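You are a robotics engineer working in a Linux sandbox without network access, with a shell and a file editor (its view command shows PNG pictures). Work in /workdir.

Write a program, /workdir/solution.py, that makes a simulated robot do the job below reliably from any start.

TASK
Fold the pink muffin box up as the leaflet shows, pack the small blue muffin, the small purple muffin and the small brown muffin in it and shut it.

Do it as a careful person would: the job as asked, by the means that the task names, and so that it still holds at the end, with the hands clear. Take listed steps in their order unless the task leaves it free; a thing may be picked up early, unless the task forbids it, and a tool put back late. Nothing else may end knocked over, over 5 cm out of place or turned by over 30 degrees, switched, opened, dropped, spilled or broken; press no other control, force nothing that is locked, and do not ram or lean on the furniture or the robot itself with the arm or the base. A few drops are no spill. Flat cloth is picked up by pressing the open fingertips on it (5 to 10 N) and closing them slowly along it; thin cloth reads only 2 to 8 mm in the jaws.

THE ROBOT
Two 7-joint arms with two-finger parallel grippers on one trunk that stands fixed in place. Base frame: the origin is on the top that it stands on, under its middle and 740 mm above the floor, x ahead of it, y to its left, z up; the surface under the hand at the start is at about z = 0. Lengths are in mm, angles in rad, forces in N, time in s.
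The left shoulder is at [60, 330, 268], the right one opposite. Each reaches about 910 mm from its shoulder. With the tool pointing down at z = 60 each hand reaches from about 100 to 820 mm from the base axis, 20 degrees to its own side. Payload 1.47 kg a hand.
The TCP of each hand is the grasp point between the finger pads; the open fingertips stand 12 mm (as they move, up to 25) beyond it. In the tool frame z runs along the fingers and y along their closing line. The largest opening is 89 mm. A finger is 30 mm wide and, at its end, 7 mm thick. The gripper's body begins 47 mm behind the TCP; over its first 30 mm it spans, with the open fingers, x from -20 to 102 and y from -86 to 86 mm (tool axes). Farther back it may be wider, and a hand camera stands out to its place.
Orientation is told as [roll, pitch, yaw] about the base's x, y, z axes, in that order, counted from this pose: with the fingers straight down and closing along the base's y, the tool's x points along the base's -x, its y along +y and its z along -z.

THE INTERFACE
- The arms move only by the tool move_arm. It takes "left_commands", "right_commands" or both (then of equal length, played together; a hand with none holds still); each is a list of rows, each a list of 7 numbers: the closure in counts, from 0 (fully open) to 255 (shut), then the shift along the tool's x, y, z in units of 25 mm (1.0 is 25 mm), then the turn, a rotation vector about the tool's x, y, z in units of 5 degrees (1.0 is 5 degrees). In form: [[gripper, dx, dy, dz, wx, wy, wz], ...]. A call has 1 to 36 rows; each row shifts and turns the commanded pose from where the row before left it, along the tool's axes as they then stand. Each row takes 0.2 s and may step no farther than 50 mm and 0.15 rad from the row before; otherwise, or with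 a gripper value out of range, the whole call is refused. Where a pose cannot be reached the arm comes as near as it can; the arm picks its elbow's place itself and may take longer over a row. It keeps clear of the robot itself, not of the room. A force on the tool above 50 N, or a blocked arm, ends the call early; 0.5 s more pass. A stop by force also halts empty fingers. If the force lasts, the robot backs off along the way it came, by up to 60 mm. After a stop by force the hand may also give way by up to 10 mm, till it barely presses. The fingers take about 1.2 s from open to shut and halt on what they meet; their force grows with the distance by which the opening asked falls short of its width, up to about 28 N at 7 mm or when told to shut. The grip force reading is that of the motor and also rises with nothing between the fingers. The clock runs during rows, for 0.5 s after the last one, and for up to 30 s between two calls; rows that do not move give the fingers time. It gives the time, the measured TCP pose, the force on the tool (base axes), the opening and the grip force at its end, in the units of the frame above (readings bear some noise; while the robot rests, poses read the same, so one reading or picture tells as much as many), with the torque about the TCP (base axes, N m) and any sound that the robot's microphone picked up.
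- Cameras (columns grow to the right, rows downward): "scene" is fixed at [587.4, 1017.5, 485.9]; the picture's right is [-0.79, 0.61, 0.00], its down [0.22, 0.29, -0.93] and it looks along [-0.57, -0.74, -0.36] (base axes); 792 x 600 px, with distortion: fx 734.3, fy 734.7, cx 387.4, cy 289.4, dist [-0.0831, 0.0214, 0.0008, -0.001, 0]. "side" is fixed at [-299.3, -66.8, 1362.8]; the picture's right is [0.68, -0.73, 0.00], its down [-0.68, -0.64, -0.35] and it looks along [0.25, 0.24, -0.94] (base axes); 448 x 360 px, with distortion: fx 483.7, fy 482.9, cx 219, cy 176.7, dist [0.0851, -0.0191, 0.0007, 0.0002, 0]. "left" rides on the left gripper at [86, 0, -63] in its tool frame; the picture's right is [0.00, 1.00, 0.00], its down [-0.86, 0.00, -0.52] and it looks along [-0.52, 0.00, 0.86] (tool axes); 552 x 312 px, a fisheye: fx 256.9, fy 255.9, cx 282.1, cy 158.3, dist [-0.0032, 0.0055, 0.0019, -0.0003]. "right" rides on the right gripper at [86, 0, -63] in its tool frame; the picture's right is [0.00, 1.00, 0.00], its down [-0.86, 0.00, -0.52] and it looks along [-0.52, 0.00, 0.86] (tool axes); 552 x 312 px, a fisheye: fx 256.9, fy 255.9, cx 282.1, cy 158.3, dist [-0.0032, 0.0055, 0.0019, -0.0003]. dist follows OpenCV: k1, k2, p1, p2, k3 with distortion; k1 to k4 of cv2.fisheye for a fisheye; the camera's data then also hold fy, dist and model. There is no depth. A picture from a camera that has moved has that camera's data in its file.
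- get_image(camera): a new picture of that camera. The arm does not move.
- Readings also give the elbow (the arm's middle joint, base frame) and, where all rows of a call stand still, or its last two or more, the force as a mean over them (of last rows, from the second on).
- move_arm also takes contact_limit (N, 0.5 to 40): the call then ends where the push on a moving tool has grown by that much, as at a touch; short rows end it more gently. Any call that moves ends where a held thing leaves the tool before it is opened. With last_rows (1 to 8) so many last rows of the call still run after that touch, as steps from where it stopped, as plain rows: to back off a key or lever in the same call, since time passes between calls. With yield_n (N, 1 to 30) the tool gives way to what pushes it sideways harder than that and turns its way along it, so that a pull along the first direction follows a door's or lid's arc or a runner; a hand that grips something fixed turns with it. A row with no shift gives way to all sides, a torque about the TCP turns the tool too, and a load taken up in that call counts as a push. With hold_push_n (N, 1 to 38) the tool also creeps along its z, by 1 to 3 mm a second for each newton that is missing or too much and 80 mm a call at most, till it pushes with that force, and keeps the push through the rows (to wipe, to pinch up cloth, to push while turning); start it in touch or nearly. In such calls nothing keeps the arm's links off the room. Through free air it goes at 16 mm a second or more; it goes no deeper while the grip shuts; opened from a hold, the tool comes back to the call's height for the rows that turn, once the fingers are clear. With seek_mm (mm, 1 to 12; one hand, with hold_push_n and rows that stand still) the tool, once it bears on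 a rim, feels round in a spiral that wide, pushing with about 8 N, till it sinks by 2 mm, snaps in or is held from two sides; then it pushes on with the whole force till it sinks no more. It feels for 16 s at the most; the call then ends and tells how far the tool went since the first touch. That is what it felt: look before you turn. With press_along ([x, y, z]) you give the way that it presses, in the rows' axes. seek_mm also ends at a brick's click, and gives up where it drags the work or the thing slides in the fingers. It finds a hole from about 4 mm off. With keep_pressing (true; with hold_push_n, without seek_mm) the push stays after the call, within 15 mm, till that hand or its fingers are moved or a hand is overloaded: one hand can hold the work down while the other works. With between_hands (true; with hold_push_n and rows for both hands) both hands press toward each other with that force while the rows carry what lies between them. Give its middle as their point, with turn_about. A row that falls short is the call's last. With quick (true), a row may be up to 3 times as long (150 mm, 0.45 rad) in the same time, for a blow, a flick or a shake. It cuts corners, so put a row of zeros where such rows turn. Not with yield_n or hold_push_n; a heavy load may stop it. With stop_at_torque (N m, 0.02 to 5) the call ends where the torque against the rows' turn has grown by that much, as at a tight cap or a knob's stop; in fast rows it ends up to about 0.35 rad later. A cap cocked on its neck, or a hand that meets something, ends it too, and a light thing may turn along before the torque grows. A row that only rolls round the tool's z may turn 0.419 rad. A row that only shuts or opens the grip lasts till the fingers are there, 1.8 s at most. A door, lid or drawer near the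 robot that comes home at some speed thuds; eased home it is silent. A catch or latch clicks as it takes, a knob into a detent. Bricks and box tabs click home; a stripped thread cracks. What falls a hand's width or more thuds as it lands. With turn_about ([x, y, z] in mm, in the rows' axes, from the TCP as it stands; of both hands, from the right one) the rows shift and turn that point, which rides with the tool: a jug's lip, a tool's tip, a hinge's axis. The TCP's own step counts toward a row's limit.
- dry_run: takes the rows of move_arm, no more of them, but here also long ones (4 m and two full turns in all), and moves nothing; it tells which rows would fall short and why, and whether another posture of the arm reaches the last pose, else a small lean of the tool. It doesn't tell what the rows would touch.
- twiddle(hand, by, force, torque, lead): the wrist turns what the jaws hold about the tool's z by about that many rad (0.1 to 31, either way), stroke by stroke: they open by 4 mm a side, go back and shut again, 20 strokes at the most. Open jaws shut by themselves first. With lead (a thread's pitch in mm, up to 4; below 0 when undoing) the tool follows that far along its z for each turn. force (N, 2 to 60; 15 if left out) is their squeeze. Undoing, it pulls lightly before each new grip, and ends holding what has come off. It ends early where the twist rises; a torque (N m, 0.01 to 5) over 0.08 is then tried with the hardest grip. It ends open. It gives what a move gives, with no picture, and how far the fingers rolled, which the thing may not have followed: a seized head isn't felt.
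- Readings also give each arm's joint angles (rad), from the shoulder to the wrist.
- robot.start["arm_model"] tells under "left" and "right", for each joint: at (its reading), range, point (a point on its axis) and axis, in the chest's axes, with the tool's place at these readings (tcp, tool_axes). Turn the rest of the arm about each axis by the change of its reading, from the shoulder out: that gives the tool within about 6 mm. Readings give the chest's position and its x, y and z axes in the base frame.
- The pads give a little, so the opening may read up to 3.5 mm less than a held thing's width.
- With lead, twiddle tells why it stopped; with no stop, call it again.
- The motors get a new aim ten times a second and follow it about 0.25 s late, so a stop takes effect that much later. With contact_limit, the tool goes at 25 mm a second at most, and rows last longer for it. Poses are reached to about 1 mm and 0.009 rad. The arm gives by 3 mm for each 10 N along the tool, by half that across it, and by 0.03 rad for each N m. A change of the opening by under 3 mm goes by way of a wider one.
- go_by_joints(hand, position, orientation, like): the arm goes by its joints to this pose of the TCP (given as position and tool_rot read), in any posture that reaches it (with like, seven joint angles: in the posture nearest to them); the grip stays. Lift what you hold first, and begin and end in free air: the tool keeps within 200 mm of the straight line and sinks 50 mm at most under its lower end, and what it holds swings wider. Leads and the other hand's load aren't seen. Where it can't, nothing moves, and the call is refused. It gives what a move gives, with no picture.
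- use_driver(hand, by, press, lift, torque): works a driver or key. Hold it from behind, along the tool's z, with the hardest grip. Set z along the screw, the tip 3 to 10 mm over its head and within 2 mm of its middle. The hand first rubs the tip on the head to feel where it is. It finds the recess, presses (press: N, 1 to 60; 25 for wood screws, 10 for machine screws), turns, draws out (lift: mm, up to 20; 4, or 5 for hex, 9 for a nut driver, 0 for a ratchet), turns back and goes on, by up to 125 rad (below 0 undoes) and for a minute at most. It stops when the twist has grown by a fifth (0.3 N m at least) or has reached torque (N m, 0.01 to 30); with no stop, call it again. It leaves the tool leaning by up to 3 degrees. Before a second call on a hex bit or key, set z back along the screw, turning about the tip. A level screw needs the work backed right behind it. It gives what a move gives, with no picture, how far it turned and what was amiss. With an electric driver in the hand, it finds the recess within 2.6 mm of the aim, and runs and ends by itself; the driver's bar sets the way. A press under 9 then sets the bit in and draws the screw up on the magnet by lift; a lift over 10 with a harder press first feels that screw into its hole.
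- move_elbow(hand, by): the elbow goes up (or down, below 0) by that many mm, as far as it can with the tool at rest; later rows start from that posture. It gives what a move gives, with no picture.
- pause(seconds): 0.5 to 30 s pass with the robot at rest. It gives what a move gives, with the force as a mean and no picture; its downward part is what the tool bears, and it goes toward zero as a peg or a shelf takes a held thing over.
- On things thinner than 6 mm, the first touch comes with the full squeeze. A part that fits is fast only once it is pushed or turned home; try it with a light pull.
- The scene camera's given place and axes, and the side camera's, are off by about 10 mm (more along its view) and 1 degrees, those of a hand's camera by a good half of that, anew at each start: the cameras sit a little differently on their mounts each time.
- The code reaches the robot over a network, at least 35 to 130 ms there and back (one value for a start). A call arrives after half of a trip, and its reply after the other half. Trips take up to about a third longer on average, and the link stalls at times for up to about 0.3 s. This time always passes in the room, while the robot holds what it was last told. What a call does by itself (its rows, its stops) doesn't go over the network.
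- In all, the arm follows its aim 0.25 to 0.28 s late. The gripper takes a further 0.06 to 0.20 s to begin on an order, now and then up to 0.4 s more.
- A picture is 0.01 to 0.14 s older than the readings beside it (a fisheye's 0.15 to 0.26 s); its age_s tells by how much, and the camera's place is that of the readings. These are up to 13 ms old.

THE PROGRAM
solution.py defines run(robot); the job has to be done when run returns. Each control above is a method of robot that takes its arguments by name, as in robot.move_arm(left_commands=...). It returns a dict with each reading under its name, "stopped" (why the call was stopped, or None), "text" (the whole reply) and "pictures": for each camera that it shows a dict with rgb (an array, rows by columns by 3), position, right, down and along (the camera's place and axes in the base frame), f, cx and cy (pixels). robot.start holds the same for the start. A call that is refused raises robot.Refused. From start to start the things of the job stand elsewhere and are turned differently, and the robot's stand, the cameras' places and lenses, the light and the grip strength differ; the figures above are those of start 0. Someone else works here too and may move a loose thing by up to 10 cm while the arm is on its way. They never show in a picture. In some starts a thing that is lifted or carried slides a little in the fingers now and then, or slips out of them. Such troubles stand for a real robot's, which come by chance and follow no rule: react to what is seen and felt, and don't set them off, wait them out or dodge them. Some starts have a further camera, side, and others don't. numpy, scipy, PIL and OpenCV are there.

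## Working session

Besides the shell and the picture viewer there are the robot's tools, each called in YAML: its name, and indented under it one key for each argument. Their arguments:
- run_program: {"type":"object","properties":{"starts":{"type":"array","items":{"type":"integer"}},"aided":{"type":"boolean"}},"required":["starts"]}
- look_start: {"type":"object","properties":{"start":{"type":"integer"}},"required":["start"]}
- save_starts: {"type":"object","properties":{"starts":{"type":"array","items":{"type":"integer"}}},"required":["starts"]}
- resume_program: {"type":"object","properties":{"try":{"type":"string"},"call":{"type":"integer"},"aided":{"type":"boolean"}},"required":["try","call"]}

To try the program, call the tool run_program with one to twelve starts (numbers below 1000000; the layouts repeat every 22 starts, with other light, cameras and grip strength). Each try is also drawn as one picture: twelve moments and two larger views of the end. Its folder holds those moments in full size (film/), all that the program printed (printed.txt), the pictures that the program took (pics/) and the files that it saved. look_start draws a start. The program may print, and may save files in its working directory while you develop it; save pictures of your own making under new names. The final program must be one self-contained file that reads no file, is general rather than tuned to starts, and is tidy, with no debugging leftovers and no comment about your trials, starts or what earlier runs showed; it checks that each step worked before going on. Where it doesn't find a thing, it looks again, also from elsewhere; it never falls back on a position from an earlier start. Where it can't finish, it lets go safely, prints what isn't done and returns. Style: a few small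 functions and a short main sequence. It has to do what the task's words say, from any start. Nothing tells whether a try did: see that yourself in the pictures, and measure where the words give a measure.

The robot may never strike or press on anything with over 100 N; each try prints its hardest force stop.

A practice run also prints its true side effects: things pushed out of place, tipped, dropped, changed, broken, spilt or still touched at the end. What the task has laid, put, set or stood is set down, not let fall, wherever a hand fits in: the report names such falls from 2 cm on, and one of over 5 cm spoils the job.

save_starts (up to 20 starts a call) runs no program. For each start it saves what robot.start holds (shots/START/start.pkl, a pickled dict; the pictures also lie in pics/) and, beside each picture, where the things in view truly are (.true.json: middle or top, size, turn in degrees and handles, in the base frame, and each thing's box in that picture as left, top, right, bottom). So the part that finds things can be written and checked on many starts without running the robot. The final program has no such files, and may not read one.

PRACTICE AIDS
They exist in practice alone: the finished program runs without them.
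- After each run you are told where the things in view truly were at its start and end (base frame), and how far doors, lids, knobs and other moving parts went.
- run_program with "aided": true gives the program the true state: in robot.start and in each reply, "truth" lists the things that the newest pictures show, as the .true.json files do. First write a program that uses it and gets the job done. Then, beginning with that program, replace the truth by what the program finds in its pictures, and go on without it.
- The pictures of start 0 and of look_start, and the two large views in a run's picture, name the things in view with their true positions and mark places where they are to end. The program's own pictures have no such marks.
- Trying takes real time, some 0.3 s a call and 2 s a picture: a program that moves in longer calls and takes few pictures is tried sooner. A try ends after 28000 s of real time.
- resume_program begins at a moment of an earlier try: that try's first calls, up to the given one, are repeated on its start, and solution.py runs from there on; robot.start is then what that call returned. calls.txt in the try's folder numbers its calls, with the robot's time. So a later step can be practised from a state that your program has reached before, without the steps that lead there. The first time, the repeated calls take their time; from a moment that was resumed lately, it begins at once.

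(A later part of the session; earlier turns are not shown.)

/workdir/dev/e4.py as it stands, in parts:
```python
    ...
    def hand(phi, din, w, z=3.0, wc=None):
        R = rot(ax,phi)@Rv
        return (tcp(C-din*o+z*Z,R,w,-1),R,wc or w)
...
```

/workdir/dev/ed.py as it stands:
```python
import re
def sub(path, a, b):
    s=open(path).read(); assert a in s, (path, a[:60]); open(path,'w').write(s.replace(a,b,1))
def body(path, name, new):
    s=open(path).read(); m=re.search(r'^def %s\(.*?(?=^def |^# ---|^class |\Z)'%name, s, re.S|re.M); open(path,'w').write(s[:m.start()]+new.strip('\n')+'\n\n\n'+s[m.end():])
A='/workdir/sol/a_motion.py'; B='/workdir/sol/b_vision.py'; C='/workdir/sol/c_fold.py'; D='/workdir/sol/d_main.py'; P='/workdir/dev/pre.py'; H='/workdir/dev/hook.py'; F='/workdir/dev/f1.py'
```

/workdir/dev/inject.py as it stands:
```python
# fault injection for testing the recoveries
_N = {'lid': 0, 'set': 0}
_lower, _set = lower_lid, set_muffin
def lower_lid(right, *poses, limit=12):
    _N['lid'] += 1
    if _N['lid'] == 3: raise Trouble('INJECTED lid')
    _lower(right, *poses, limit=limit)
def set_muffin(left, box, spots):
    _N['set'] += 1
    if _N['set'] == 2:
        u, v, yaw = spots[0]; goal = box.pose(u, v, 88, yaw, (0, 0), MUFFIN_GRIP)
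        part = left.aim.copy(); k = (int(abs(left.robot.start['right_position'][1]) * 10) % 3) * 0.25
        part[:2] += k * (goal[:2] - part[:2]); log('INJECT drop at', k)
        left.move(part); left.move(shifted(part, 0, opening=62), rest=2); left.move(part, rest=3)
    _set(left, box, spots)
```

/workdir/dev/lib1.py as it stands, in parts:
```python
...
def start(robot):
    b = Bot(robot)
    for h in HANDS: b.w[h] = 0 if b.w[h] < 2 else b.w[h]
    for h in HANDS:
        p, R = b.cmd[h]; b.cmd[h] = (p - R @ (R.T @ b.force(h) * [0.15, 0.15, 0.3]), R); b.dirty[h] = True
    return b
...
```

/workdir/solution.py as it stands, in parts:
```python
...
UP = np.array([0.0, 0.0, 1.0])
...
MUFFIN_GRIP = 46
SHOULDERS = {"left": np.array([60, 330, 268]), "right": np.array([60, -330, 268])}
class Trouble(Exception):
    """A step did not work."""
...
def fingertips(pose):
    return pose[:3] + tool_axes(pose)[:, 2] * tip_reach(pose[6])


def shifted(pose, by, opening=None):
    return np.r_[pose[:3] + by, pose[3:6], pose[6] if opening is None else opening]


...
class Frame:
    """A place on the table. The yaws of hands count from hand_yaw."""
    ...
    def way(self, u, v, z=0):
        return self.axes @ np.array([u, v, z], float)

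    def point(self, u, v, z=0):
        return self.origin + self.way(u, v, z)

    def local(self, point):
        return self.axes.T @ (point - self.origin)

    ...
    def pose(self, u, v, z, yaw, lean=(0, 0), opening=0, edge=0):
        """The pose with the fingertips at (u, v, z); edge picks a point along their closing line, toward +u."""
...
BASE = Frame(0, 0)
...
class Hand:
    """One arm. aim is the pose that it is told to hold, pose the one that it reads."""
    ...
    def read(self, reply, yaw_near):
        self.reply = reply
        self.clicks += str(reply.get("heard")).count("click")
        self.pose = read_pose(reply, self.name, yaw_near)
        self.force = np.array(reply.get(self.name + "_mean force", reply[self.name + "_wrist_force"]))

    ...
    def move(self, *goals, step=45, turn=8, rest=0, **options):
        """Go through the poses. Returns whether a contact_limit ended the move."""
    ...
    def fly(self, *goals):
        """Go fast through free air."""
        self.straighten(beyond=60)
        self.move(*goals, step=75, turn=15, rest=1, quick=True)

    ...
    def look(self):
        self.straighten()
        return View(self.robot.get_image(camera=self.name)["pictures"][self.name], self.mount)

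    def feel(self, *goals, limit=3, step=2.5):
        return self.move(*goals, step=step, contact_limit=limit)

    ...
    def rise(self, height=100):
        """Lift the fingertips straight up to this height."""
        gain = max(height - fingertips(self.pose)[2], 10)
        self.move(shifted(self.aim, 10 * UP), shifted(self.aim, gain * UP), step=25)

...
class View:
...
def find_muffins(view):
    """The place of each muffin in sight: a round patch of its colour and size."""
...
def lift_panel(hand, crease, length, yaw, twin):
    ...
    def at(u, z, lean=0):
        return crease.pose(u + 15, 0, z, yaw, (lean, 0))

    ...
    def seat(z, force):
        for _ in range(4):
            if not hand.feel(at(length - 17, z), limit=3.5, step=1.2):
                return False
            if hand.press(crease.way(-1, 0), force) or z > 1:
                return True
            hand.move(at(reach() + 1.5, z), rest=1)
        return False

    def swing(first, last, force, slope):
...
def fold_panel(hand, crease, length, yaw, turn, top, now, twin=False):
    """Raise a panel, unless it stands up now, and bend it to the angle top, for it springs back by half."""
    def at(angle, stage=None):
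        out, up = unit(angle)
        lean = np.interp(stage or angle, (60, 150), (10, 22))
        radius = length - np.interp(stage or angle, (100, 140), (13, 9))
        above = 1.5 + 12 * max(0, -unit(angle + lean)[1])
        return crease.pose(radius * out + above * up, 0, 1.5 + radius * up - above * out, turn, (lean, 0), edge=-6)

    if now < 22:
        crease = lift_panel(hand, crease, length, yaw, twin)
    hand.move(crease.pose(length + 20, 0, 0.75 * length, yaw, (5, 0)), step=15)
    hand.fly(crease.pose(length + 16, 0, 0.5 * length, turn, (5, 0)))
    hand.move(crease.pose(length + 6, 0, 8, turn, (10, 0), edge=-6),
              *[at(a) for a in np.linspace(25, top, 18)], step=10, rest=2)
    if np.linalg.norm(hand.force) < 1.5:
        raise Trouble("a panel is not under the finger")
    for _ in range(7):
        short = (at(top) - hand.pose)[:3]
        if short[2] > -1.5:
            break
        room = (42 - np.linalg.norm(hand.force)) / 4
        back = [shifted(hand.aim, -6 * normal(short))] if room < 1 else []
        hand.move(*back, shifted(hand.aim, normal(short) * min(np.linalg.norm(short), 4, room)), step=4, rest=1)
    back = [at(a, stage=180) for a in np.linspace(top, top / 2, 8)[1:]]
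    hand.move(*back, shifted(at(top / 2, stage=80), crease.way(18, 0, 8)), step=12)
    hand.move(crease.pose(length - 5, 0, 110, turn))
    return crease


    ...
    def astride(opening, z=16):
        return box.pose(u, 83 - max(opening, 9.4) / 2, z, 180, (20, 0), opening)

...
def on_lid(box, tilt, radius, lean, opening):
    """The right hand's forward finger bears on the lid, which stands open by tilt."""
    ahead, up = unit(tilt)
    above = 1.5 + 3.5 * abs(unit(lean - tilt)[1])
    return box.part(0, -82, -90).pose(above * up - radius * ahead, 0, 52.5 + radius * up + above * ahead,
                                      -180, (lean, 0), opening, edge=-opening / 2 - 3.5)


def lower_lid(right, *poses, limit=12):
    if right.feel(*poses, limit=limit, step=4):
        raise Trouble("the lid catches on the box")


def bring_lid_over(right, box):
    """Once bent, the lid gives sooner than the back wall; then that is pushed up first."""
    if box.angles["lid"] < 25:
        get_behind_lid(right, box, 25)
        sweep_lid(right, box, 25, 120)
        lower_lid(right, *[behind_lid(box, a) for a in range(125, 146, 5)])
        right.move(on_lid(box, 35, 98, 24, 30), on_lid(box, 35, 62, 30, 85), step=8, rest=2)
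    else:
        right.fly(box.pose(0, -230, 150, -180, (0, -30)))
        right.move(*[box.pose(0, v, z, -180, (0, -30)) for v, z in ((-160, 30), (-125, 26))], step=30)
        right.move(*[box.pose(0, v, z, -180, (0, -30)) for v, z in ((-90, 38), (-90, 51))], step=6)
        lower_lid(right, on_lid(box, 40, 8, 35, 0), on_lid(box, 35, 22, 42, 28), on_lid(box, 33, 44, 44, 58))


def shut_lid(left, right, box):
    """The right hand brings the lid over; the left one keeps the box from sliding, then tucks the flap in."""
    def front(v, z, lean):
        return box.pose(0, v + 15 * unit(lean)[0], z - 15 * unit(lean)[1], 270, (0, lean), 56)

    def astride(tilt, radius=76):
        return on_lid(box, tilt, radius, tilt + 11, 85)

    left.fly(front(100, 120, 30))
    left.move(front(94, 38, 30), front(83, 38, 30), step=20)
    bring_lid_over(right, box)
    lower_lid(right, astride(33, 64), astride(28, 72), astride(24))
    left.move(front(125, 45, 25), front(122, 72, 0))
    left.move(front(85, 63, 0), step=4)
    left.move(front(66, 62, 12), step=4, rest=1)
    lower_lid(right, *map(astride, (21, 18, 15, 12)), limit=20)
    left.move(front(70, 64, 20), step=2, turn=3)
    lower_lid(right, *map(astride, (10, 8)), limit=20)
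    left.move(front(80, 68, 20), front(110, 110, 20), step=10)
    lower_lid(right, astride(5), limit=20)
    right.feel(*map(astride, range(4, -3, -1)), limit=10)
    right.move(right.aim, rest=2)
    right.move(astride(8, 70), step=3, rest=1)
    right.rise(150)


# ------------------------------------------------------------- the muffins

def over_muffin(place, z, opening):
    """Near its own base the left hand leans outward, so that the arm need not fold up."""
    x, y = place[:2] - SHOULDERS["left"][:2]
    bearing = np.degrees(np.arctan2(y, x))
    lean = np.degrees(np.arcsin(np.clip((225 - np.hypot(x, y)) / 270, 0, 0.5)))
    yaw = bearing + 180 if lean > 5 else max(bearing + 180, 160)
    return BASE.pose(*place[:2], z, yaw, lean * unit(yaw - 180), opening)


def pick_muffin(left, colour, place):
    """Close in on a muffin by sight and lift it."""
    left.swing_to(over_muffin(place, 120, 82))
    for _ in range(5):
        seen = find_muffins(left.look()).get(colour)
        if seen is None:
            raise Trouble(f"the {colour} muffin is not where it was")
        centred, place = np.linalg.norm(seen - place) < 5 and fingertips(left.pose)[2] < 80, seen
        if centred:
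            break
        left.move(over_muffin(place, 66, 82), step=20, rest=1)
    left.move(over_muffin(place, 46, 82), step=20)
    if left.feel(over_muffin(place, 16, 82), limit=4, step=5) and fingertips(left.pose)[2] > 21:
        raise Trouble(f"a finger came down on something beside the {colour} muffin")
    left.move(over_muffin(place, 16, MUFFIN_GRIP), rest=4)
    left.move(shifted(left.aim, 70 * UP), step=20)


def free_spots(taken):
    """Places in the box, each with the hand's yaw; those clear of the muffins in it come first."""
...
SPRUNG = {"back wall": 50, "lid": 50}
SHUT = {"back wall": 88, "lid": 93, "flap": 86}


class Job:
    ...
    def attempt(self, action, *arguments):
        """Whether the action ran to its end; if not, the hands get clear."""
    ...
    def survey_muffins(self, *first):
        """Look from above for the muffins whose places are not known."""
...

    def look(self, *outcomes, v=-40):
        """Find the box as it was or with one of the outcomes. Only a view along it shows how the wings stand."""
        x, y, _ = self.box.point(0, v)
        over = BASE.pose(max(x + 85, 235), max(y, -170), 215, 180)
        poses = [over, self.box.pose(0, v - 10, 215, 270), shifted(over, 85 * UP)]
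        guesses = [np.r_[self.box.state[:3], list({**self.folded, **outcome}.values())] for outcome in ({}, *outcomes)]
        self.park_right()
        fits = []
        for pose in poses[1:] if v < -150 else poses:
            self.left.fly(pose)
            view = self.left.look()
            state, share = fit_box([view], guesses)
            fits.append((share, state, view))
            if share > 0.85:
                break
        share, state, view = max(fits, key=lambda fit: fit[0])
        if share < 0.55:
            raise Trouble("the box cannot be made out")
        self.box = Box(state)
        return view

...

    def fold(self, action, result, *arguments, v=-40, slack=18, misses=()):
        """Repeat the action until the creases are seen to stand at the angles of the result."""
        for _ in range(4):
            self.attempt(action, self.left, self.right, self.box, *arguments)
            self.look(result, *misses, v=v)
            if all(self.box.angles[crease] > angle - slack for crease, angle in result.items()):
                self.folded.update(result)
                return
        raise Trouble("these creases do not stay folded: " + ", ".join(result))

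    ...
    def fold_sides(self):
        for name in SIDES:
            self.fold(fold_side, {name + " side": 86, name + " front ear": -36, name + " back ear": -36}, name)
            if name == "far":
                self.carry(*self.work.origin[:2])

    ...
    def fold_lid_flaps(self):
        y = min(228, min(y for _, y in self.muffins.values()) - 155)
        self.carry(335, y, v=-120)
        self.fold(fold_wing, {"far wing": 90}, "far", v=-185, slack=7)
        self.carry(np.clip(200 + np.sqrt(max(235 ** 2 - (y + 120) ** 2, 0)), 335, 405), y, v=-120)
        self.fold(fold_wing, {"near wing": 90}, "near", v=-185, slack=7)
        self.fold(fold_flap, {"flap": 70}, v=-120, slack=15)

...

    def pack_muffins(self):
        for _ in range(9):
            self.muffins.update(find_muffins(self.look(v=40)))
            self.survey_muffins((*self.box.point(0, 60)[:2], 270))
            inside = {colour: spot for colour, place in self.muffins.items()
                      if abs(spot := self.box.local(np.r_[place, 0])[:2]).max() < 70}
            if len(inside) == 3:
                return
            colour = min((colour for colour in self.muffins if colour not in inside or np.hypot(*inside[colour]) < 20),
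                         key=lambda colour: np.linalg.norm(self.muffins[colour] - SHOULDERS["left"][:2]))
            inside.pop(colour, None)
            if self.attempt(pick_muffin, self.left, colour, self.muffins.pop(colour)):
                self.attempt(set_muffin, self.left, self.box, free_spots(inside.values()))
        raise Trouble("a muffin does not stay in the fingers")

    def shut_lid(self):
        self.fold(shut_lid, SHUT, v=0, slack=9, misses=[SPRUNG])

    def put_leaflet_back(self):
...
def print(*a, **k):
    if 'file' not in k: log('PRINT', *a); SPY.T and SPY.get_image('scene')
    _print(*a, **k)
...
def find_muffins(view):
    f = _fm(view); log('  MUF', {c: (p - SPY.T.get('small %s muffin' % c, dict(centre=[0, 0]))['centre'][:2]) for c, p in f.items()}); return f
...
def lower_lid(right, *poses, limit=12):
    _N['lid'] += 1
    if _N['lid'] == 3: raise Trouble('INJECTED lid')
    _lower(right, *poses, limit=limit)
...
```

```bash
cd /workdir; rm -rf dev/sol059; cp -r sol dev/sol059; cat > /tmp/e.py <<'EOF'
import sys; sys.path.insert(0,'/workdir/dev')
from ed import *
# 1. retry branch
sub(C,'''        right.fly(box.pose(0, -230, 150, -180, (0, -30)))
        right.move(*[box.pose(0, v, z, -180, (0, -30)) for v, z in ((-160, 30), (-125, 26))], step=30)
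        right.move(*[box.pose(0, v, z, -180, (0, -30)) for v, z in ((-90, 38), (-90, 51))], step=6)
        lower_lid(right, on_lid(box, 40, 8, 35, 0), on_lid(box, 35, 22, 42, 28), on_lid(box, 33, 44, 44, 58))
''','''        corner = on_lid(box, 36, 40, 45, 40)
        right.fly(shifted(corner, box.way(0, -130, 110)))
        right.move(shifted(corner, box.way(0, -90, -12)), step=30)
        lower_lid(right, corner)
''')
sub(C,'"""Once bent, the lid gives sooner than the back wall; then that is pushed up first."""','"""Once bent, the lid gives sooner than the back wall; then each of the two gets a finger."""')
# 2. touch check
sub(C,'''    right.move(right.aim, rest=2)
    right.move(astride(8, 70), step=3, rest=1)
    right.rise(150)
''','''    right.move(right.aim, rest=2)
    gap = right.pose[2] - astride(0)[2]
    right.move(astride(8, 70), step=3, rest=1)
    if gap > 3:
        raise Trouble("the lid does not go right down")
    right.rise(150)
''')
sub(D,'''        self.fold(shut_lid, SHUT, v=0, slack=9, misses=[SPRUNG])
''','''        for _ in range(4):
            felt_shut = self.attempt(shut_lid, self.left, self.right, self.box)
            self.look(SHUT, SPRUNG, v=0)
            if felt_shut and self.box.angles["lid"] > 84:
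                self.folded.update(SHUT)
                return
        raise Trouble("the lid does not stay shut")
''')
# 3. guarded end of the sweep
sub(C,'''              *[at(a) for a in np.linspace(25, top, 18)], step=10, rest=2)
''','''              *map(at, np.linspace(25, top - 30, 14)), step=10)
    hand.feel(*map(at, np.linspace(top - 25, top, 6)), limit=27)
    hand.move(hand.aim, rest=1)
''')
# 4. lengthwise view
sub(D,'''    def look(self, *outcomes, v=-40):
        """Find the box as it was or with one of the outcomes. Only a view along it shows how the wings stand."""
        x, y, _ = self.box.point(0, v)
        over = BASE.pose(max(x + 85, 235), max(y, -170), 215, 180)
        poses = [over, self.box.pose(0, v - 10, 215, 270), shifted(over, 85 * UP)]
''','''    def look(self, *outcomes, v=-40, lengthwise=False):
        """Find the box as it was or with one of the outcomes. Only a view along it shows how sides and wings stand."""
        x, y, _ = self.box.point(0, v)
        over, along = BASE.pose(max(x + 85, 235), max(y, -170), 215, 180), self.box.pose(0, v - 10, 215, 270)
        poses = [along, shifted(along, 85 * UP)] if lengthwise else [over, along, shifted(over, 85 * UP)]
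''')
sub(D,'for pose in poses[1:] if v < -150 else poses:','for pose in poses:')
# 5. fold
sub(D,'''    def fold(self, action, result, *arguments, v=-40, slack=18, misses=()):''','''    def fold(self, action, result, *arguments, slack=18, misses=(), **view):''')
sub(D,'''            self.attempt(action, self.left, self.right, self.box, *arguments)
            self.look(result, *misses, v=v)
''','''            if not self.attempt(action, self.left, self.right, self.box, *arguments):
                self.left.fly(shifted(self.left.aim, [0, 130, 60]))
            self.look(result, *misses, **view)
''')
sub(D,'''            self.fold(fold_side, {name + " side": 86, name + " front ear": -36, name + " back ear": -36}, name)
''','''            result = {name + " side": 86, name + " front ear": -36, name + " back ear": -36}
            self.fold(fold_side, result, name, v=60, lengthwise=True)
''')
sub(D,'"far", v=-185, slack=7)','"far", slack=7, v=-185, lengthwise=True)')
sub(D,'"near", v=-185, slack=7)','"near", slack=7, v=-185, lengthwise=True)')
# 6. muffins
sub(C,'def over_muffin(place, z, opening):','def over_muffin(place, z, twist, opening=82):')
sub(C,'yaw = bearing + 180 if lean > 5 else max(bearing + 180, 160)','yaw = twist + (bearing + 180 if lean > 5 else max(bearing + 180, 160))')
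sub(C,'def pick_muffin(left, colour, place):\n    """Close in on a muffin by sight and lift it."""','def pick_muffin(left, colour, place, twist):\n    """Close in on a muffin by sight and lift it; twist turns the fingers to other sides of it."""')
s=open(C).read()
import re
s=re.sub(r'over_muffin\(place, (\d+), 82\)',r'over_muffin(place, \1, twist)',s).replace('over_muffin(place, 16, MUFFIN_GRIP)','over_muffin(place, 16, twist, MUFFIN_GRIP)')
open(C,'w').write(s)
s=open(D).read()
a=s.index('    def pack_muffins(self):'); b=s.index('    def shut_lid(self):')
s=s[:a]+'''    def muffins_inside(self):
        """Look at the box and for the muffins. Returns the spots of those that are in it."""
        self.muffins.update(find_muffins(self.look(v=40)))
        self.survey_muffins((*self.box.point(0, 60)[:2], 270))
        spots = {colour: self.box.local(np.r_[place, 0])[:2] for colour, place in self.muffins.items()}
        return {colour: spot for colour, spot in spots.items() if abs(spot).max() < 70}

    def pack_muffins(self):
        """Go on until each muffin has been set down in the box and is seen there."""
        def turn(colour):
            return misses[colour], np.linalg.norm(self.muffins[colour] - SHOULDERS["left"][:2])

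        misses, packed = dict.fromkeys(self.muffins, 0), set()
        for _ in range(15):
            inside = self.muffins_inside()
            packed = {colour for colour in inside if colour in packed or misses[colour] >= len(TWISTS)}
            if len(packed) == 3:
                return
            colour = min(set(self.muffins) - packed, key=turn)
            inside.pop(colour, None)
            twist = TWISTS[misses[colour] % len(TWISTS)]
            if (self.attempt(pick_muffin, self.left, colour, self.muffins.pop(colour), twist)
                    and self.attempt(set_muffin, self.left, self.box, free_spots(inside.values()))):
                packed.add(colour)
            else:
                misses[colour] += 1
        raise Trouble("a muffin does not get into the box")

'''+s[b:]
s=s.replace('SHUT = {"back wall": 88, "lid": 93, "flap": 86}\n','SHUT = {"back wall": 88, "lid": 93, "flap": 86}\nTWISTS = (0, 0, -90, -45, 45)\n')
open(D,'w').write(s)
EOF
python3 /tmp/e.py; dev/mk final; python3 - <<'EOF'
import sys; sys.path.insert(0,'/workdir')
import solution as S, numpy as np
b=S.Frame(0,0)
for t in (0,-2,4): print(t, S.fingertips(S.on_lid(b,t,76,t+11,85)))
EOF
grep -h "shut_lid R" runs/058_start6*/log.txt runs/058_start7[0-3]/log.txt | grep -v LEFT | cut -c1-90 | awk 'NR%4==2' | head -20; grep -n "shut_lid R" runs/058_start66/log.txt | cut -c1-120
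```

```text
0 [-1.14296756e-14 -5.11548504e+01  4.58906177e+01]
-2 [-1.13742857e-14 -5.14043046e+01  4.48181638e+01]
4 [-1.15153648e-14 -5.07689405e+01  4.80583667e+01]
#428 shut_lid R[334.5 174.4 45.2] w86 F[0 0 2] | BW88 LBE90 LW90 LID93 RBE90 RW88 br(303,2
#441 shut_lid R[332.6 181.5 44.5] w86 | BW89 LBE90 LID92
#428 shut_lid R[329.3 179.4 44.8] w85 F[1 1 2] | LBE90 LID94 RBE90 RS90
#439 shut_lid R[379.3 -21.1 45.4] w85 F[0 2 2] | B(377,32 y1.0) BW88 LID93 pu(342,56,20)
#408 shut_lid R[333.5 178.4 45.2] w86 F[-1 0 2] | BW88 LID93 RW92
#461 shut_lid R[403.1 -72.7 45.2] w86 F[0 1 2] | LID93
#446 shut_lid R[389.3 -32.8 45.3] w86 | LID93 RBE90
465:#418 shut_lid R[335.6 153.6 66.2] w85 F[ 0 -1 2] | BW90 br(303,248,20)
475:#428 shut_lid R[334.5 174.4 45.2] w86 F[0 0 2] | BW88 LBE90 LW90 LID93 RBE90 RW88 br(303,250,20)
476:#429 shut_lid R[334.5 174.5 44.6] w85 F[0 0 2] | LID94 RS90
477:#430 shut_lid R[334.8 170.4 49.7] w85 F[0 2 0] | br(302,250,20)
```

```bash
cd /workdir; cat > /tmp/e.py <<'EOF'
import sys; sys.path.insert(0,'/workdir/dev')
from ed import *
sub(D,'''        def turn(colour):
            return misses[colour], np.linalg.norm(self.muffins[colour] - SHOULDERS["left"][:2])
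''','''        def rank(colour):
            return colour not in inside, misses[colour], np.linalg.norm(self.muffins[colour] - SHOULDERS["left"][:2])
''')
sub(D,'key=turn)','key=rank)')
I='/workdir/dev/inject.py'
sub(I,"% 3) * 0.25","% 5) * 0.25")
open(I,'a').write('''
_feel = Hand.feel; _N['side'] = 0
def feel(self, *goals, limit=3, step=2.5):
    r = _feel(self, *goals, limit=limit, step=step)
    if limit == 27:
        _N['side'] += 1
        if _N['side'] == 1 + int(abs(self.robot.start['right_position'][0]) * 10) % 12: raise Trouble('INJECTED sweep %d' % _N['side'])
    return r
Hand.feel = feel
''')
EOF
python3 /tmp/e.py; cat sol/*.py dev/hook.py dev/inject.py > solution.py; python3 -m py_compile solution.py
```

```text
(no output)
```

run_program:
  starts: [1012,1013,1014,1015,1016,1017,1018,1041,1042,1046,1049,1050]
  aided: true

```text
start 1012: the program ran to its end; ended at 790 s after 431 calls; force stops 0; side effects: gift blue was dropped, not set down; small blue muffin was let fall 6 cm into its place; picture: runs/060_start1012/film.png
truly, at the start (base frame, mm): pink muffin box middle [194.0, 155.0, 2.0], turned 176.0 degrees; small blue muffin middle [206.0, 473.0, 21.0], turned -111.0 degrees; pink muffin box inside top [194.0, 153.0, 3.0], turned 176.0 degrees; small purple muffin middle [121.0, 497.0, 21.0], turned -41.0 degrees; small brown muffin middle [42.0, 537.0, 21.0], turned 29.0 degrees; box leaflet middle [417.0, 121.0, 133.0], turned -92.0 degrees; pink muffin box left back ear middle [289.0, 41.0, 2.0], turned to 0.0 degrees (shut 90.0, open 0.0); pink muffin box left side middle [296.0, 148.0, 2.0], turned to -0.0 degrees (shut 90.0, open 0.0); pink muffin box left lid wing middle [271.0, -64.0, 2.0], turned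 to 0.0 degrees (shut 90.0, open 0.0); pink muffin box back wall middle [187.0, 48.0, 2.0], turned to -0.0 degrees (shut 90.0, open 0.0); folded blue t-shirt middle [292.0, 871.0, 31.0], turned -89.0 degrees; pink muffin box left front ear middle [303.0, 255.0, 2.0], turned to -0.0 degrees (shut 90.0, open 0.0); long platter middle [123.0, 501.0, 6.0], turned 69.0 degrees; pink muffin box lid middle [180.0, -54.0, 2.0], turned to 0.0 degrees (shut 90.0, open 0.0); folded navy t-shirt middle [295.0, 875.0, 10.0], turned -91.0 degrees; pink muffin box front wall middle [202.0, 262.0, 2.0], turned to -0.0 degrees (shut 90.0, open 0.0)
truly, at the end (base frame, mm): pink muffin box middle [328.0, 231.0, 2.0], turned 179.0 degrees; small blue muffin middle [292.0, 237.0, 20.0], turned 165.0 degrees; pink muffin box inside top [328.0, 229.0, 3.0], turned 179.0 degrees; small purple muffin middle [360.0, 253.0, 20.0], turned -107.0 degrees; small brown muffin middle [42.0, 537.0, 21.0], turned 29.0 degrees; pink muffin box lid flap middle [325.0, -15.0, 136.0], turned to 68.3 degrees (shut 90.0, open 0.0); pink muffin box left lid wing middle [397.0, 51.0, 91.0], turned to 93.7 degrees (shut 90.0, open 0.0); pink muffin box lid middle [326.0, 43.0, 73.0], turned to -0.1 degrees (shut 90.0, open 0.0); pink muffin box right lid wing middle [254.0, 53.0, 91.0], turned to 90.8 degrees (shut 90.0, open 0.0); folded blue t-shirt middle [292.0, 871.0, 31.0], turned -89.0 degrees; long platter middle [123.0, 501.0, 6.0], turned 69.0 degrees; folded navy t-shirt middle [295.0, 875.0, 10.0], turned -91.0 degrees; pink muffin box wall top middle [329.0, 309.0, 53.0], turned to 86.5 degrees (shut 90.0, open 0.0); box leaflet middle [605.0, 122.0, 133.0], turned -90.0 degrees; pink muffin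 box back wall middle [327.0, 128.0, 16.0], turned to 34.0 degrees (shut 90.0, open 0.0); pink muffin box left back ear middle [375.0, 152.0, 27.0], turned to 90.0 degrees (shut 90.0, open 0.0)
truly, parts that move: pink muffin box left back ear turns from 90 (shut) to 0 (open) degrees: 0 at the start, -33 to 169.6 on the way, 90 at the end; pink muffin box left side turns from 90 (shut) to 0 (open) degrees: -0 at the start, -0 to 148.3 on the way, 89.2 at the end; pink muffin box left lid wing turns from 90 (shut) to 0 (open) degrees: 0 at the start, 0 to 171.4 on the way, 93.7 at the end; pink muffin box back wall turns from 90 (shut) to 0 (open) degrees: -0 at the start, -1.5 to 34.2 on the way, 34 at the end; pink muffin box left front ear turns from 90 (shut) to 0 (open) degrees: -0 at the start, -33 to 171.9 on the way, 89.6 at the end; pink muffin box lid turns from 90 (shut) to 0 (open) degrees: 0 at the start, -0.7 to 10.8 on the way, -0.1 at the end; pink muffin box front wall turns from 90 (shut) to 0 (open) degrees: -0 at the start, -0.2 to 90.6 on the way, 89.4 at the end; pink muffin box inner wall turns from 90 (shut) to 0 (open) degrees: 0 at the start, 0 to 154.8 on the way, 92.6 at the end
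Again: INJECTED sweep 1
Again: no muffin is between the fingers
Stopped: not all muffins are to be seen. Not done: pack muffins, shut lid, put leaflet back

start 1013: the program ran to its end; ended at 938 s after 503 calls; force stops 0; side effects: none; picture: runs/060_start1013/film.png
truly, at the start (base frame, mm): pink muffin box middle [126.0, 154.0, 2.0], turned 166.0 degrees; small blue muffin middle [213.0, 589.0, 21.0], turned 33.0 degrees; pink muffin box inside top [126.0, 153.0, 3.0], turned 166.0 degrees; small purple muffin middle [268.0, 519.0, 21.0], turned 103.0 degrees; small brown muffin middle [309.0, 441.0, 21.0], turned 173.0 degrees; box leaflet middle [396.0, 110.0, 133.0], turned -89.0 degrees; folded blue t-shirt middle [292.0, 871.0, 31.0], turned -89.0 degrees; folded navy t-shirt middle [295.0, 875.0, 10.0], turned -91.0 degrees; long platter middle [264.0, 517.0, 6.0], turned -147.0 degrees; pink muffin box left side middle [225.0, 130.0, 2.0], turned to -0.0 degrees (shut 90.0, open 0.0); pink muffin box left back ear middle [199.0, 26.0, 2.0], turned to 0.0 degrees (shut 90.0, open 0.0); pink muffin box left front ear middle [251.0, 234.0, 2.0], turned to -0.0 degrees (shut 90.0, open 0.0); pink muffin box left lid wing middle [163.0, -74.0, 2.0], turned to 0.0 degrees (shut 90.0, open 0.0)
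truly, at the end (base frame, mm): pink muffin box middle [205.0, 204.0, 2.0], turned 180.0 degrees; pink muffin box inside top [205.0, 203.0, 3.0], turned 180.0 degrees; small brown muffin middle [235.0, 227.0, 20.0], turned 149.0 degrees; box leaflet middle [404.0, 106.0, 133.0], turned -88.0 degrees; pink muffin box left back ear middle [252.0, 126.0, 27.0], turned to 89.5 degrees (shut 90.0, open 0.0); pink muffin box lid middle [205.0, 197.0, 50.0], turned to 93.9 degrees (shut 90.0, open 0.0); pink muffin box back wall middle [204.0, 122.0, 27.0], turned to 87.6 degrees (shut 90.0, open 0.0); pink muffin box left lid wing middle [276.0, 200.0, 31.0], turned to 91.3 degrees (shut 90.0, open 0.0); pink muffin box left side middle [281.0, 204.0, 27.0], turned to 89.8 degrees (shut 90.0, open 0.0); pink muffin box right back ear middle [156.0, 126.0, 27.0], turned to 89.4 degrees (shut 90.0, open 0.0); pink muffin box wall top middle [205.0, 283.0, 53.0], turned to 86.2 degrees (shut 90.0, open 0.0); pink muffin box right lid wing middle [134.0, 200.0, 31.0], turned to 93.4 degrees (shut 90.0, open 0.0); pink muffin box right side middle [128.0, 205.0, 27.0], turned to 89.5 degrees (shut 90.0, open 0.0); pink muffin box left front ear middle [252.0, 283.0, 27.0], turned to 89.6 degrees (shut 90.0, open 0.0); pink muffin box lid flap middle [205.0, 275.0, 28.0], turned to 85.9 degrees (shut 90.0, open 0.0); pink muffin box inner wall middle [205.0, 279.0, 28.0], turned to 93.0 degrees (shut 90.0, open 0.0)
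truly, parts that move: pink muffin box left side turns from 90 (shut) to 0 (open) degrees: -0 at the start, -0 to 159.5 on the way, 89.8 at the end; pink muffin box left back ear turns from 90 (shut) to 0 (open) degrees: 0 at the start, -73 to 169.3 on the way, 89.5 at the end; pink muffin box left front ear turns from 90 (shut) to 0 (open) degrees: -0 at the start, -73.1 to 170.2 on the way, 89.6 at the end; pink muffin box left lid wing turns from 90 (shut) to 0 (open) degrees: 0 at the start, 0 to 168.8 on the way, 91.3 at the end; pink muffin box inner wall turns from 90 (shut) to 0 (open) degrees: 0 at the start, 0 to 154.8 on the way, 93 at the end; pink muffin box wall top turns from 90 (shut) to 0 (open) degrees: -0 at the start, -0.4 to 90.4 on the way, 86.2 at the end; pink muffin box front wall turns from 90 (shut) to 0 (open) degrees: -0 at the start, -0.2 to 90.6 on the way, 89.5 at the end; pink muffin box right front ear turns from 90 (shut) to 0 (open) degrees: -0 at the start, -75.7 to 169.4 on the way, 89.6 at the end
Again: INJECTED sweep 4
Again: no muffin is between the fingers
Again: INJECTED lid
The box is folded, packed and shut.

start 1014: the program ran to its end; ended at 422 s after 230 calls; force stops 0; side effects: none; picture: runs/060_start1014/film.png
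truly, at the start (base frame, mm): pink muffin box middle [125.0, 153.0, 2.0], turned 168.0 degrees; small blue muffin middle [122.0, 599.0, 21.0], turned 52.0 degrees; pink muffin box inside top [125.0, 151.0, 3.0], turned 168.0 degrees; small purple muffin middle [196.0, 550.0, 21.0], turned 122.0 degrees; small brown muffin middle [260.0, 489.0, 21.0], turned -168.0 degrees; box leaflet middle [403.0, 149.0, 133.0], turned -101.0 degrees; pink muffin box left side middle [225.0, 131.0, 2.0], turned to -0.0 degrees (shut 90.0, open 0.0); pink muffin box left back ear middle [202.0, 27.0, 2.0], turned to 0.0 degrees (shut 90.0, open 0.0); pink muffin box left front ear middle [248.0, 236.0, 2.0], turned to -0.0 degrees (shut 90.0, open 0.0); pink muffin box left lid wing middle [169.0, -74.0, 2.0], turned to 0.0 degrees (shut 90.0, open 0.0); pink muffin box back wall middle [102.0, 48.0, 2.0], turned to -0.0 degrees (shut 90.0, open 0.0); pink muffin box inner wall middle [161.0, 314.0, 2.0], turned to 0.0 degrees (shut 90.0, open 0.0); pink muffin box wall top middle [155.0, 286.0, 2.0], turned to -0.0 degrees (shut 90.0, open 0.0); long platter middle [194.0, 547.0, 6.0], turned -128.0 degrees; pink muffin box front wall middle [148.0, 258.0, 2.0], turned to -0.0 degrees (shut 90.0, open 0.0); pink muffin box lid middle [80.0, -51.0, 2.0], turned to 0.0 degrees (shut 90.0, open 0.0)
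truly, at the end (base frame, mm): pink muffin box middle [322.0, 5.0, 2.0], turned 155.0 degrees; small blue muffin middle [122.0, 599.0, 21.0], turned 52.0 degrees; pink muffin box inside top [321.0, 4.0, 3.0], turned 155.0 degrees; small purple muffin middle [196.0, 550.0, 21.0], turned 122.0 degrees; small brown muffin middle [260.0, 489.0, 21.0], turned -168.0 degrees; pink muffin box left lid wing middle [315.0, -226.0, 2.0], turned to 0.0 degrees (shut 90.0, open 0.0); pink muffin box left back ear middle [355.0, -128.0, 26.0], turned to -11.8 degrees (shut 90.0, open 0.0); pink muffin box left side middle [395.0, -29.0, 27.0], turned to 81.2 degrees (shut 90.0, open 0.0); pink muffin box left front ear middle [445.0, 66.0, 26.0], turned to -11.8 degrees (shut 90.0, open 0.0); pink muffin box front wall middle [367.0, 102.0, 2.0], turned to 0.1 degrees (shut 90.0, open 0.0); pink muffin box lid middle [234.0, -185.0, 2.0], turned to -0.0 degrees (shut 90.0, open 0.0); pink muffin box wall top middle [379.0, 129.0, 2.0], turned to -0.0 degrees (shut 90.0, open 0.0); pink muffin box back wall middle [277.0, -92.0, 2.0], turned to 0.0 degrees (shut 90.0, open 0.0); pink muffin box inner wall middle [391.0, 154.0, 2.0], turned to -0.0 degrees (shut 90.0, open 0.0); pink muffin box right side middle [229.0, 48.0, 2.0], turned to 0.2 degrees (shut 90.0, open 0.0); pink muffin box right front ear middle [275.0, 146.0, 2.0], turned to 0.0 degrees (shut 90.0, open 0.0)
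truly, parts that move: pink muffin box left side turns from 90 (shut) to 0 (open) degrees: -0 at the start, -0 to 148 on the way, 81.2 at the end; pink muffin box left back ear turns from 90 (shut) to 0 (open) degrees: 0 at the start, -31.8 to 0.5 on the way, -11.8 at the end; pink muffin box left front ear turns from 90 (shut) to 0 (open) degrees: -0 at the start, -31.8 to 0.5 on the way, -11.8 at the end; pink muffin box left lid wing turns from 90 (shut) to 0 (open) degrees: 0 at the start, 0 to 0.1 on the way, 0 at the end; pink muffin box back wall turns from 90 (shut) to 0 (open) degrees: -0 at the start, -0 to 0.1 on the way, 0 at the end; pink muffin box inner wall turns from 90 (shut) to 0 (open) degrees: 0 at the start, 0 to 0 on the way, -0 at the end; pink muffin box wall top turns from 90 (shut) to 0 (open) degrees: -0 at the start, -0 to -0 on the way, -0 at the end; pink muffin box front wall turns from 90 (shut) to 0 (open) degrees: -0 at the start, -0 to 0.2 on the way, 0.1 at the end
Again: INJECTED sweep 1
Again: a panel did not come up with the finger
Again: a panel did not come up with the finger
Again: a panel did not come up with the finger
Stopped: these creases do not stay folded: far side, far front ear, far back ear. Not done: fold sides, fold ears, fold front, fold lid flaps, raise back wall, pack muffins, shut lid, put leaflet back

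start 1015: the program ran to its end; ended at 1040 s after 569 calls; force stops 0; side effects: none; picture: runs/060_start1015/film.png
truly, at the start (base frame, mm): pink muffin box middle [74.0, -149.0, 2.0], turned 174.0 degrees; small blue muffin middle [98.0, 196.0, 21.0], turned 83.0 degrees; pink muffin box inside top [74.0, -151.0, 3.0], turned 174.0 degrees; small purple muffin middle [186.0, 193.0, 21.0], turned 153.0 degrees; small brown muffin middle [273.0, 174.0, 21.0], turned -137.0 degrees; box leaflet middle [336.0, -176.0, 133.0], turned -89.0 degrees; long platter middle [186.0, 189.0, 6.0], turned -97.0 degrees; pink muffin box left front ear middle [187.0, -53.0, 2.0], turned to -0.0 degrees (shut 90.0, open 0.0); pink muffin box left side middle [176.0, -159.0, 2.0], turned to -0.0 degrees (shut 90.0, open 0.0); folded blue t-shirt middle [242.0, 571.0, 31.0], turned -89.0 degrees; pink muffin box left back ear middle [165.0, -266.0, 2.0], turned to 0.0 degrees (shut 90.0, open 0.0); folded navy t-shirt middle [245.0, 575.0, 10.0], turned -91.0 degrees
truly, at the end (base frame, mm): pink muffin box middle [147.0, -34.0, 2.0], turned 178.0 degrees; small blue muffin middle [180.0, -11.0, 20.0], turned 155.0 degrees; pink muffin box inside top [147.0, -36.0, 3.0], turned 178.0 degrees; small purple muffin middle [119.0, -5.0, 20.0], turned 174.0 degrees; small brown muffin middle [146.0, -65.0, 20.0], turned -120.0 degrees; box leaflet middle [339.0, -178.0, 133.0], turned -90.0 degrees; pink muffin box left lid wing middle [217.0, -41.0, 31.0], turned to 93.8 degrees (shut 90.0, open 0.0); pink muffin box left back ear middle [192.0, -115.0, 27.0], turned to 89.5 degrees (shut 90.0, open 0.0); pink muffin box left side middle [223.0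, -37.0, 27.0], turned to 89.7 degrees (shut 90.0, open 0.0); pink muffin box lid middle [147.0, -41.0, 51.0], turned to 93.5 degrees (shut 90.0, open 0.0); pink muffin box back wall middle [143.0, -117.0, 27.0], turned to 87.6 degrees (shut 90.0, open 0.0); pink muffin box wall top middle [150.0, 44.0, 53.0], turned to 86.4 degrees (shut 90.0, open 0.0); pink muffin box left front ear middle [197.0, 42.0, 27.0], turned to 89.6 degrees (shut 90.0, open 0.0); pink muffin box right back ear middle [95.0, -110.0, 27.0], turned to 89.6 degrees (shut 90.0, open 0.0); pink muffin box lid flap middle [150.0, 36.0, 28.0], turned to 86.2 degrees (shut 90.0, open 0.0); pink muffin box inner wall middle [150.0, 41.0, 28.0], turned to 92.8 degrees (shut 90.0, open 0.0)
truly, parts that move: pink muffin box left front ear turns from 90 (shut) to 0 (open) degrees: -0 at the start, -76.6 to 172 on the way, 89.6 at the end; pink muffin box left side turns from 90 (shut) to 0 (open) degrees: -0 at the start, -0 to 160.6 on the way, 89.7 at the end; pink muffin box left back ear turns from 90 (shut) to 0 (open) degrees: 0 at the start, -76.5 to 169 on the way, 89.5 at the end; pink muffin box front wall turns from 90 (shut) to 0 (open) degrees: -0 at the start, -0.2 to 90.5 on the way, 89.4 at the end; pink muffin box wall top turns from 90 (shut) to 0 (open) degrees: -0 at the start, -0.3 to 89.9 on the way, 86.4 at the end; pink muffin box inner wall turns from 90 (shut) to 0 (open) degrees: 0 at the start, 0 to 154.8 on the way, 92.8 at the end; pink muffin box back wall turns from 90 (shut) to 0 (open) degrees: -0 at the start, -1.9 to 90.5 on the way, 87.6 at the end; pink muffin box left lid wing turns from 90 (shut) to 0 (open) degrees: 0 at the start, 0 to 172 on the way, 93.8 at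 the end
Again: INJECTED sweep 5
Again: no muffin is between the fingers
Again: a finger came down on something beside the brown muffin
Again: a finger came down on something beside the brown muffin
Again: INJECTED lid
The lid has come open again.
The box is folded, packed and shut.

start 1016: the program ran to its end; ended at 790 s after 434 calls; force stops 0; side effects: gift purple was dropped, not set down; small purple muffin was let fall 5 cm into its place; picture: runs/060_start1016/film.png
truly, at the start (base frame, mm): pink muffin box middle [162.0, 118.0, 2.0], turned -168.0 degrees; small blue muffin middle [234.0, 593.0, 21.0], turned -51.0 degrees; pink muffin box inside top [162.0, 116.0, 3.0], turned -168.0 degrees; small purple muffin middle [171.0, 531.0, 21.0], turned 19.0 degrees; small brown muffin middle [98.0, 481.0, 21.0], turned 89.0 degrees; box leaflet middle [425.0, 66.0, 133.0], turned -89.0 degrees; pink muffin box left back ear middle [284.0, 35.0, 2.0], turned to 0.0 degrees (shut 90.0, open 0.0); pink muffin box left lid wing middle [297.0, -70.0, 2.0], turned to 0.0 degrees (shut 90.0, open 0.0); pink muffin box left side middle [262.0, 139.0, 2.0], turned to -0.0 degrees (shut 90.0, open 0.0); pink muffin box back wall middle [185.0, 13.0, 2.0], turned to -0.0 degrees (shut 90.0, open 0.0); pink muffin box lid middle [207.0, -87.0, 2.0], turned to 0.0 degrees (shut 90.0, open 0.0); long platter middle [169.0, 534.0, 6.0], turned 129.0 degrees; folded blue t-shirt middle [292.0, 871.0, 31.0], turned -89.0 degrees; pink muffin box left front ear middle [239.0, 244.0, 2.0], turned to -0.0 degrees (shut 90.0, open 0.0); folded navy t-shirt middle [295.0, 875.0, 10.0], turned -91.0 degrees; pink muffin box lid flap middle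 [227.0, -182.0, 2.0], turned to 0.0 degrees (shut 90.0, open 0.0)
truly, at the end (base frame, mm): pink muffin box middle [333.0, 230.0, 2.0], turned -180.0 degrees; small blue muffin middle [234.0, 593.0, 21.0], turned -51.0 degrees; pink muffin box inside top [333.0, 228.0, 3.0], turned -180.0 degrees; small purple muffin middle [259.0, 385.0, 17.0], turned 38.0 degrees; small brown muffin middle [360.0, 251.0, 20.0], turned 13.0 degrees; pink muffin box lid flap middle [333.0, -16.0, 136.0], turned to 69.2 degrees (shut 90.0, open 0.0); pink muffin box left lid wing middle [404.0, 51.0, 91.0], turned to 92.7 degrees (shut 90.0, open 0.0); pink muffin box lid middle [333.0, 42.0, 73.0], turned to -0.0 degrees (shut 90.0, open 0.0); pink muffin box right lid wing middle [262.0, 51.0, 91.0], turned to 92.9 degrees (shut 90.0, open 0.0); long platter middle [169.0, 534.0, 6.0], turned 129.0 degrees; box leaflet middle [604.0, 66.0, 133.0], turned -90.0 degrees; folded blue t-shirt middle [292.0, 871.0, 31.0], turned -89.0 degrees; folded navy t-shirt middle [295.0, 875.0, 10.0], turned -91.0 degrees; pink muffin box back wall middle [333.0, 127.0, 16.0], turned to 34.1 degrees (shut 90.0, open 0.0); pink muffin box wall top middle [332.0, 308.0, 53.0], turned to 88.9 degrees (shut 90.0, open 0.0); pink muffin box left back ear middle [381.0, 152.0, 27.0], turned to 90.1 degrees (shut 90.0, open 0.0)
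truly, parts that move: pink muffin box left back ear turns from 90 (shut) to 0 (open) degrees: 0 at the start, -73.6 to 169.1 on the way, 90.1 at the end; pink muffin box left lid wing turns from 90 (shut) to 0 (open) degrees: 0 at the start, 0 to 171.1 on the way, 92.7 at the end; pink muffin box left side turns from 90 (shut) to 0 (open) degrees: -0 at the start, -0 to 159.7 on the way, 89.5 at the end; pink muffin box back wall turns from 90 (shut) to 0 (open) degrees: -0 at the start, -2.3 to 34.2 on the way, 34.1 at the end; pink muffin box lid turns from 90 (shut) to 0 (open) degrees: 0 at the start, -0.7 to 10.4 on the way, -0 at the end; pink muffin box left front ear turns from 90 (shut) to 0 (open) degrees: -0 at the start, -73.6 to 169.6 on the way, 89.6 at the end; pink muffin box lid flap turns from 90 (shut) to 0 (open) degrees: 0 at the start, 0 to 129.8 on the way, 69.2 at the end; pink muffin box inner wall turns from 90 (shut) to 0 (open) degrees: 0 at the start, 0 to 154.8 on the way, 90.3 at the end
Again: no muffin is between the fingers
Stopped: not all muffins are to be seen. Not done: pack muffins, shut lid, put leaflet back

start 1017: the program ran to its end; ended at 964 s after 507 calls; force stops 0; side effects: none; picture: runs/060_start1017/film.png
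truly, at the start (base frame, mm): pink muffin box middle [133.0, -162.0, 2.0], turned 178.0 degrees; small blue muffin middle [69.0, 122.0, 21.0], turned 96.0 degrees; pink muffin box inside top [133.0, -163.0, 3.0], turned 178.0 degrees; small purple muffin middle [156.0, 140.0, 21.0], turned 166.0 degrees; small brown muffin middle [244.0, 142.0, 21.0], turned -124.0 degrees; box leaflet middle [413.0, -201.0, 133.0], turned -92.0 degrees; pink muffin box left side middle [235.0, -164.0, 2.0], turned to -0.0 degrees (shut 90.0, open 0.0); pink muffin box left front ear middle [238.0, -57.0, 2.0], turned to -0.0 degrees (shut 90.0, open 0.0); pink muffin box left back ear middle [232.0, -271.0, 2.0], turned to 0.0 degrees (shut 90.0, open 0.0); long platter middle [156.0, 136.0, 6.0], turned -84.0 degrees; pink muffin box front wall middle [136.0, -54.0, 2.0], turned to -0.0 degrees (shut 90.0, open 0.0); pink muffin box wall top middle [137.0, -25.0, 2.0], turned to -0.0 degrees (shut 90.0, open 0.0); folded blue t-shirt middle [292.0, 571.0, 31.0], turned -89.0 degrees; pink muffin box inner wall middle [138.0, 3.0, 2.0], turned to 0.0 degrees (shut 90.0, open 0.0); pink muffin box left lid wing middle [219.0, -377.0, 2.0], turned to 0.0 degrees (shut 90.0, open 0.0); pink muffin box back wall middle [130.0, -269.0, 2.0], turned to -0.0 degrees (shut 90.0, open 0.0)
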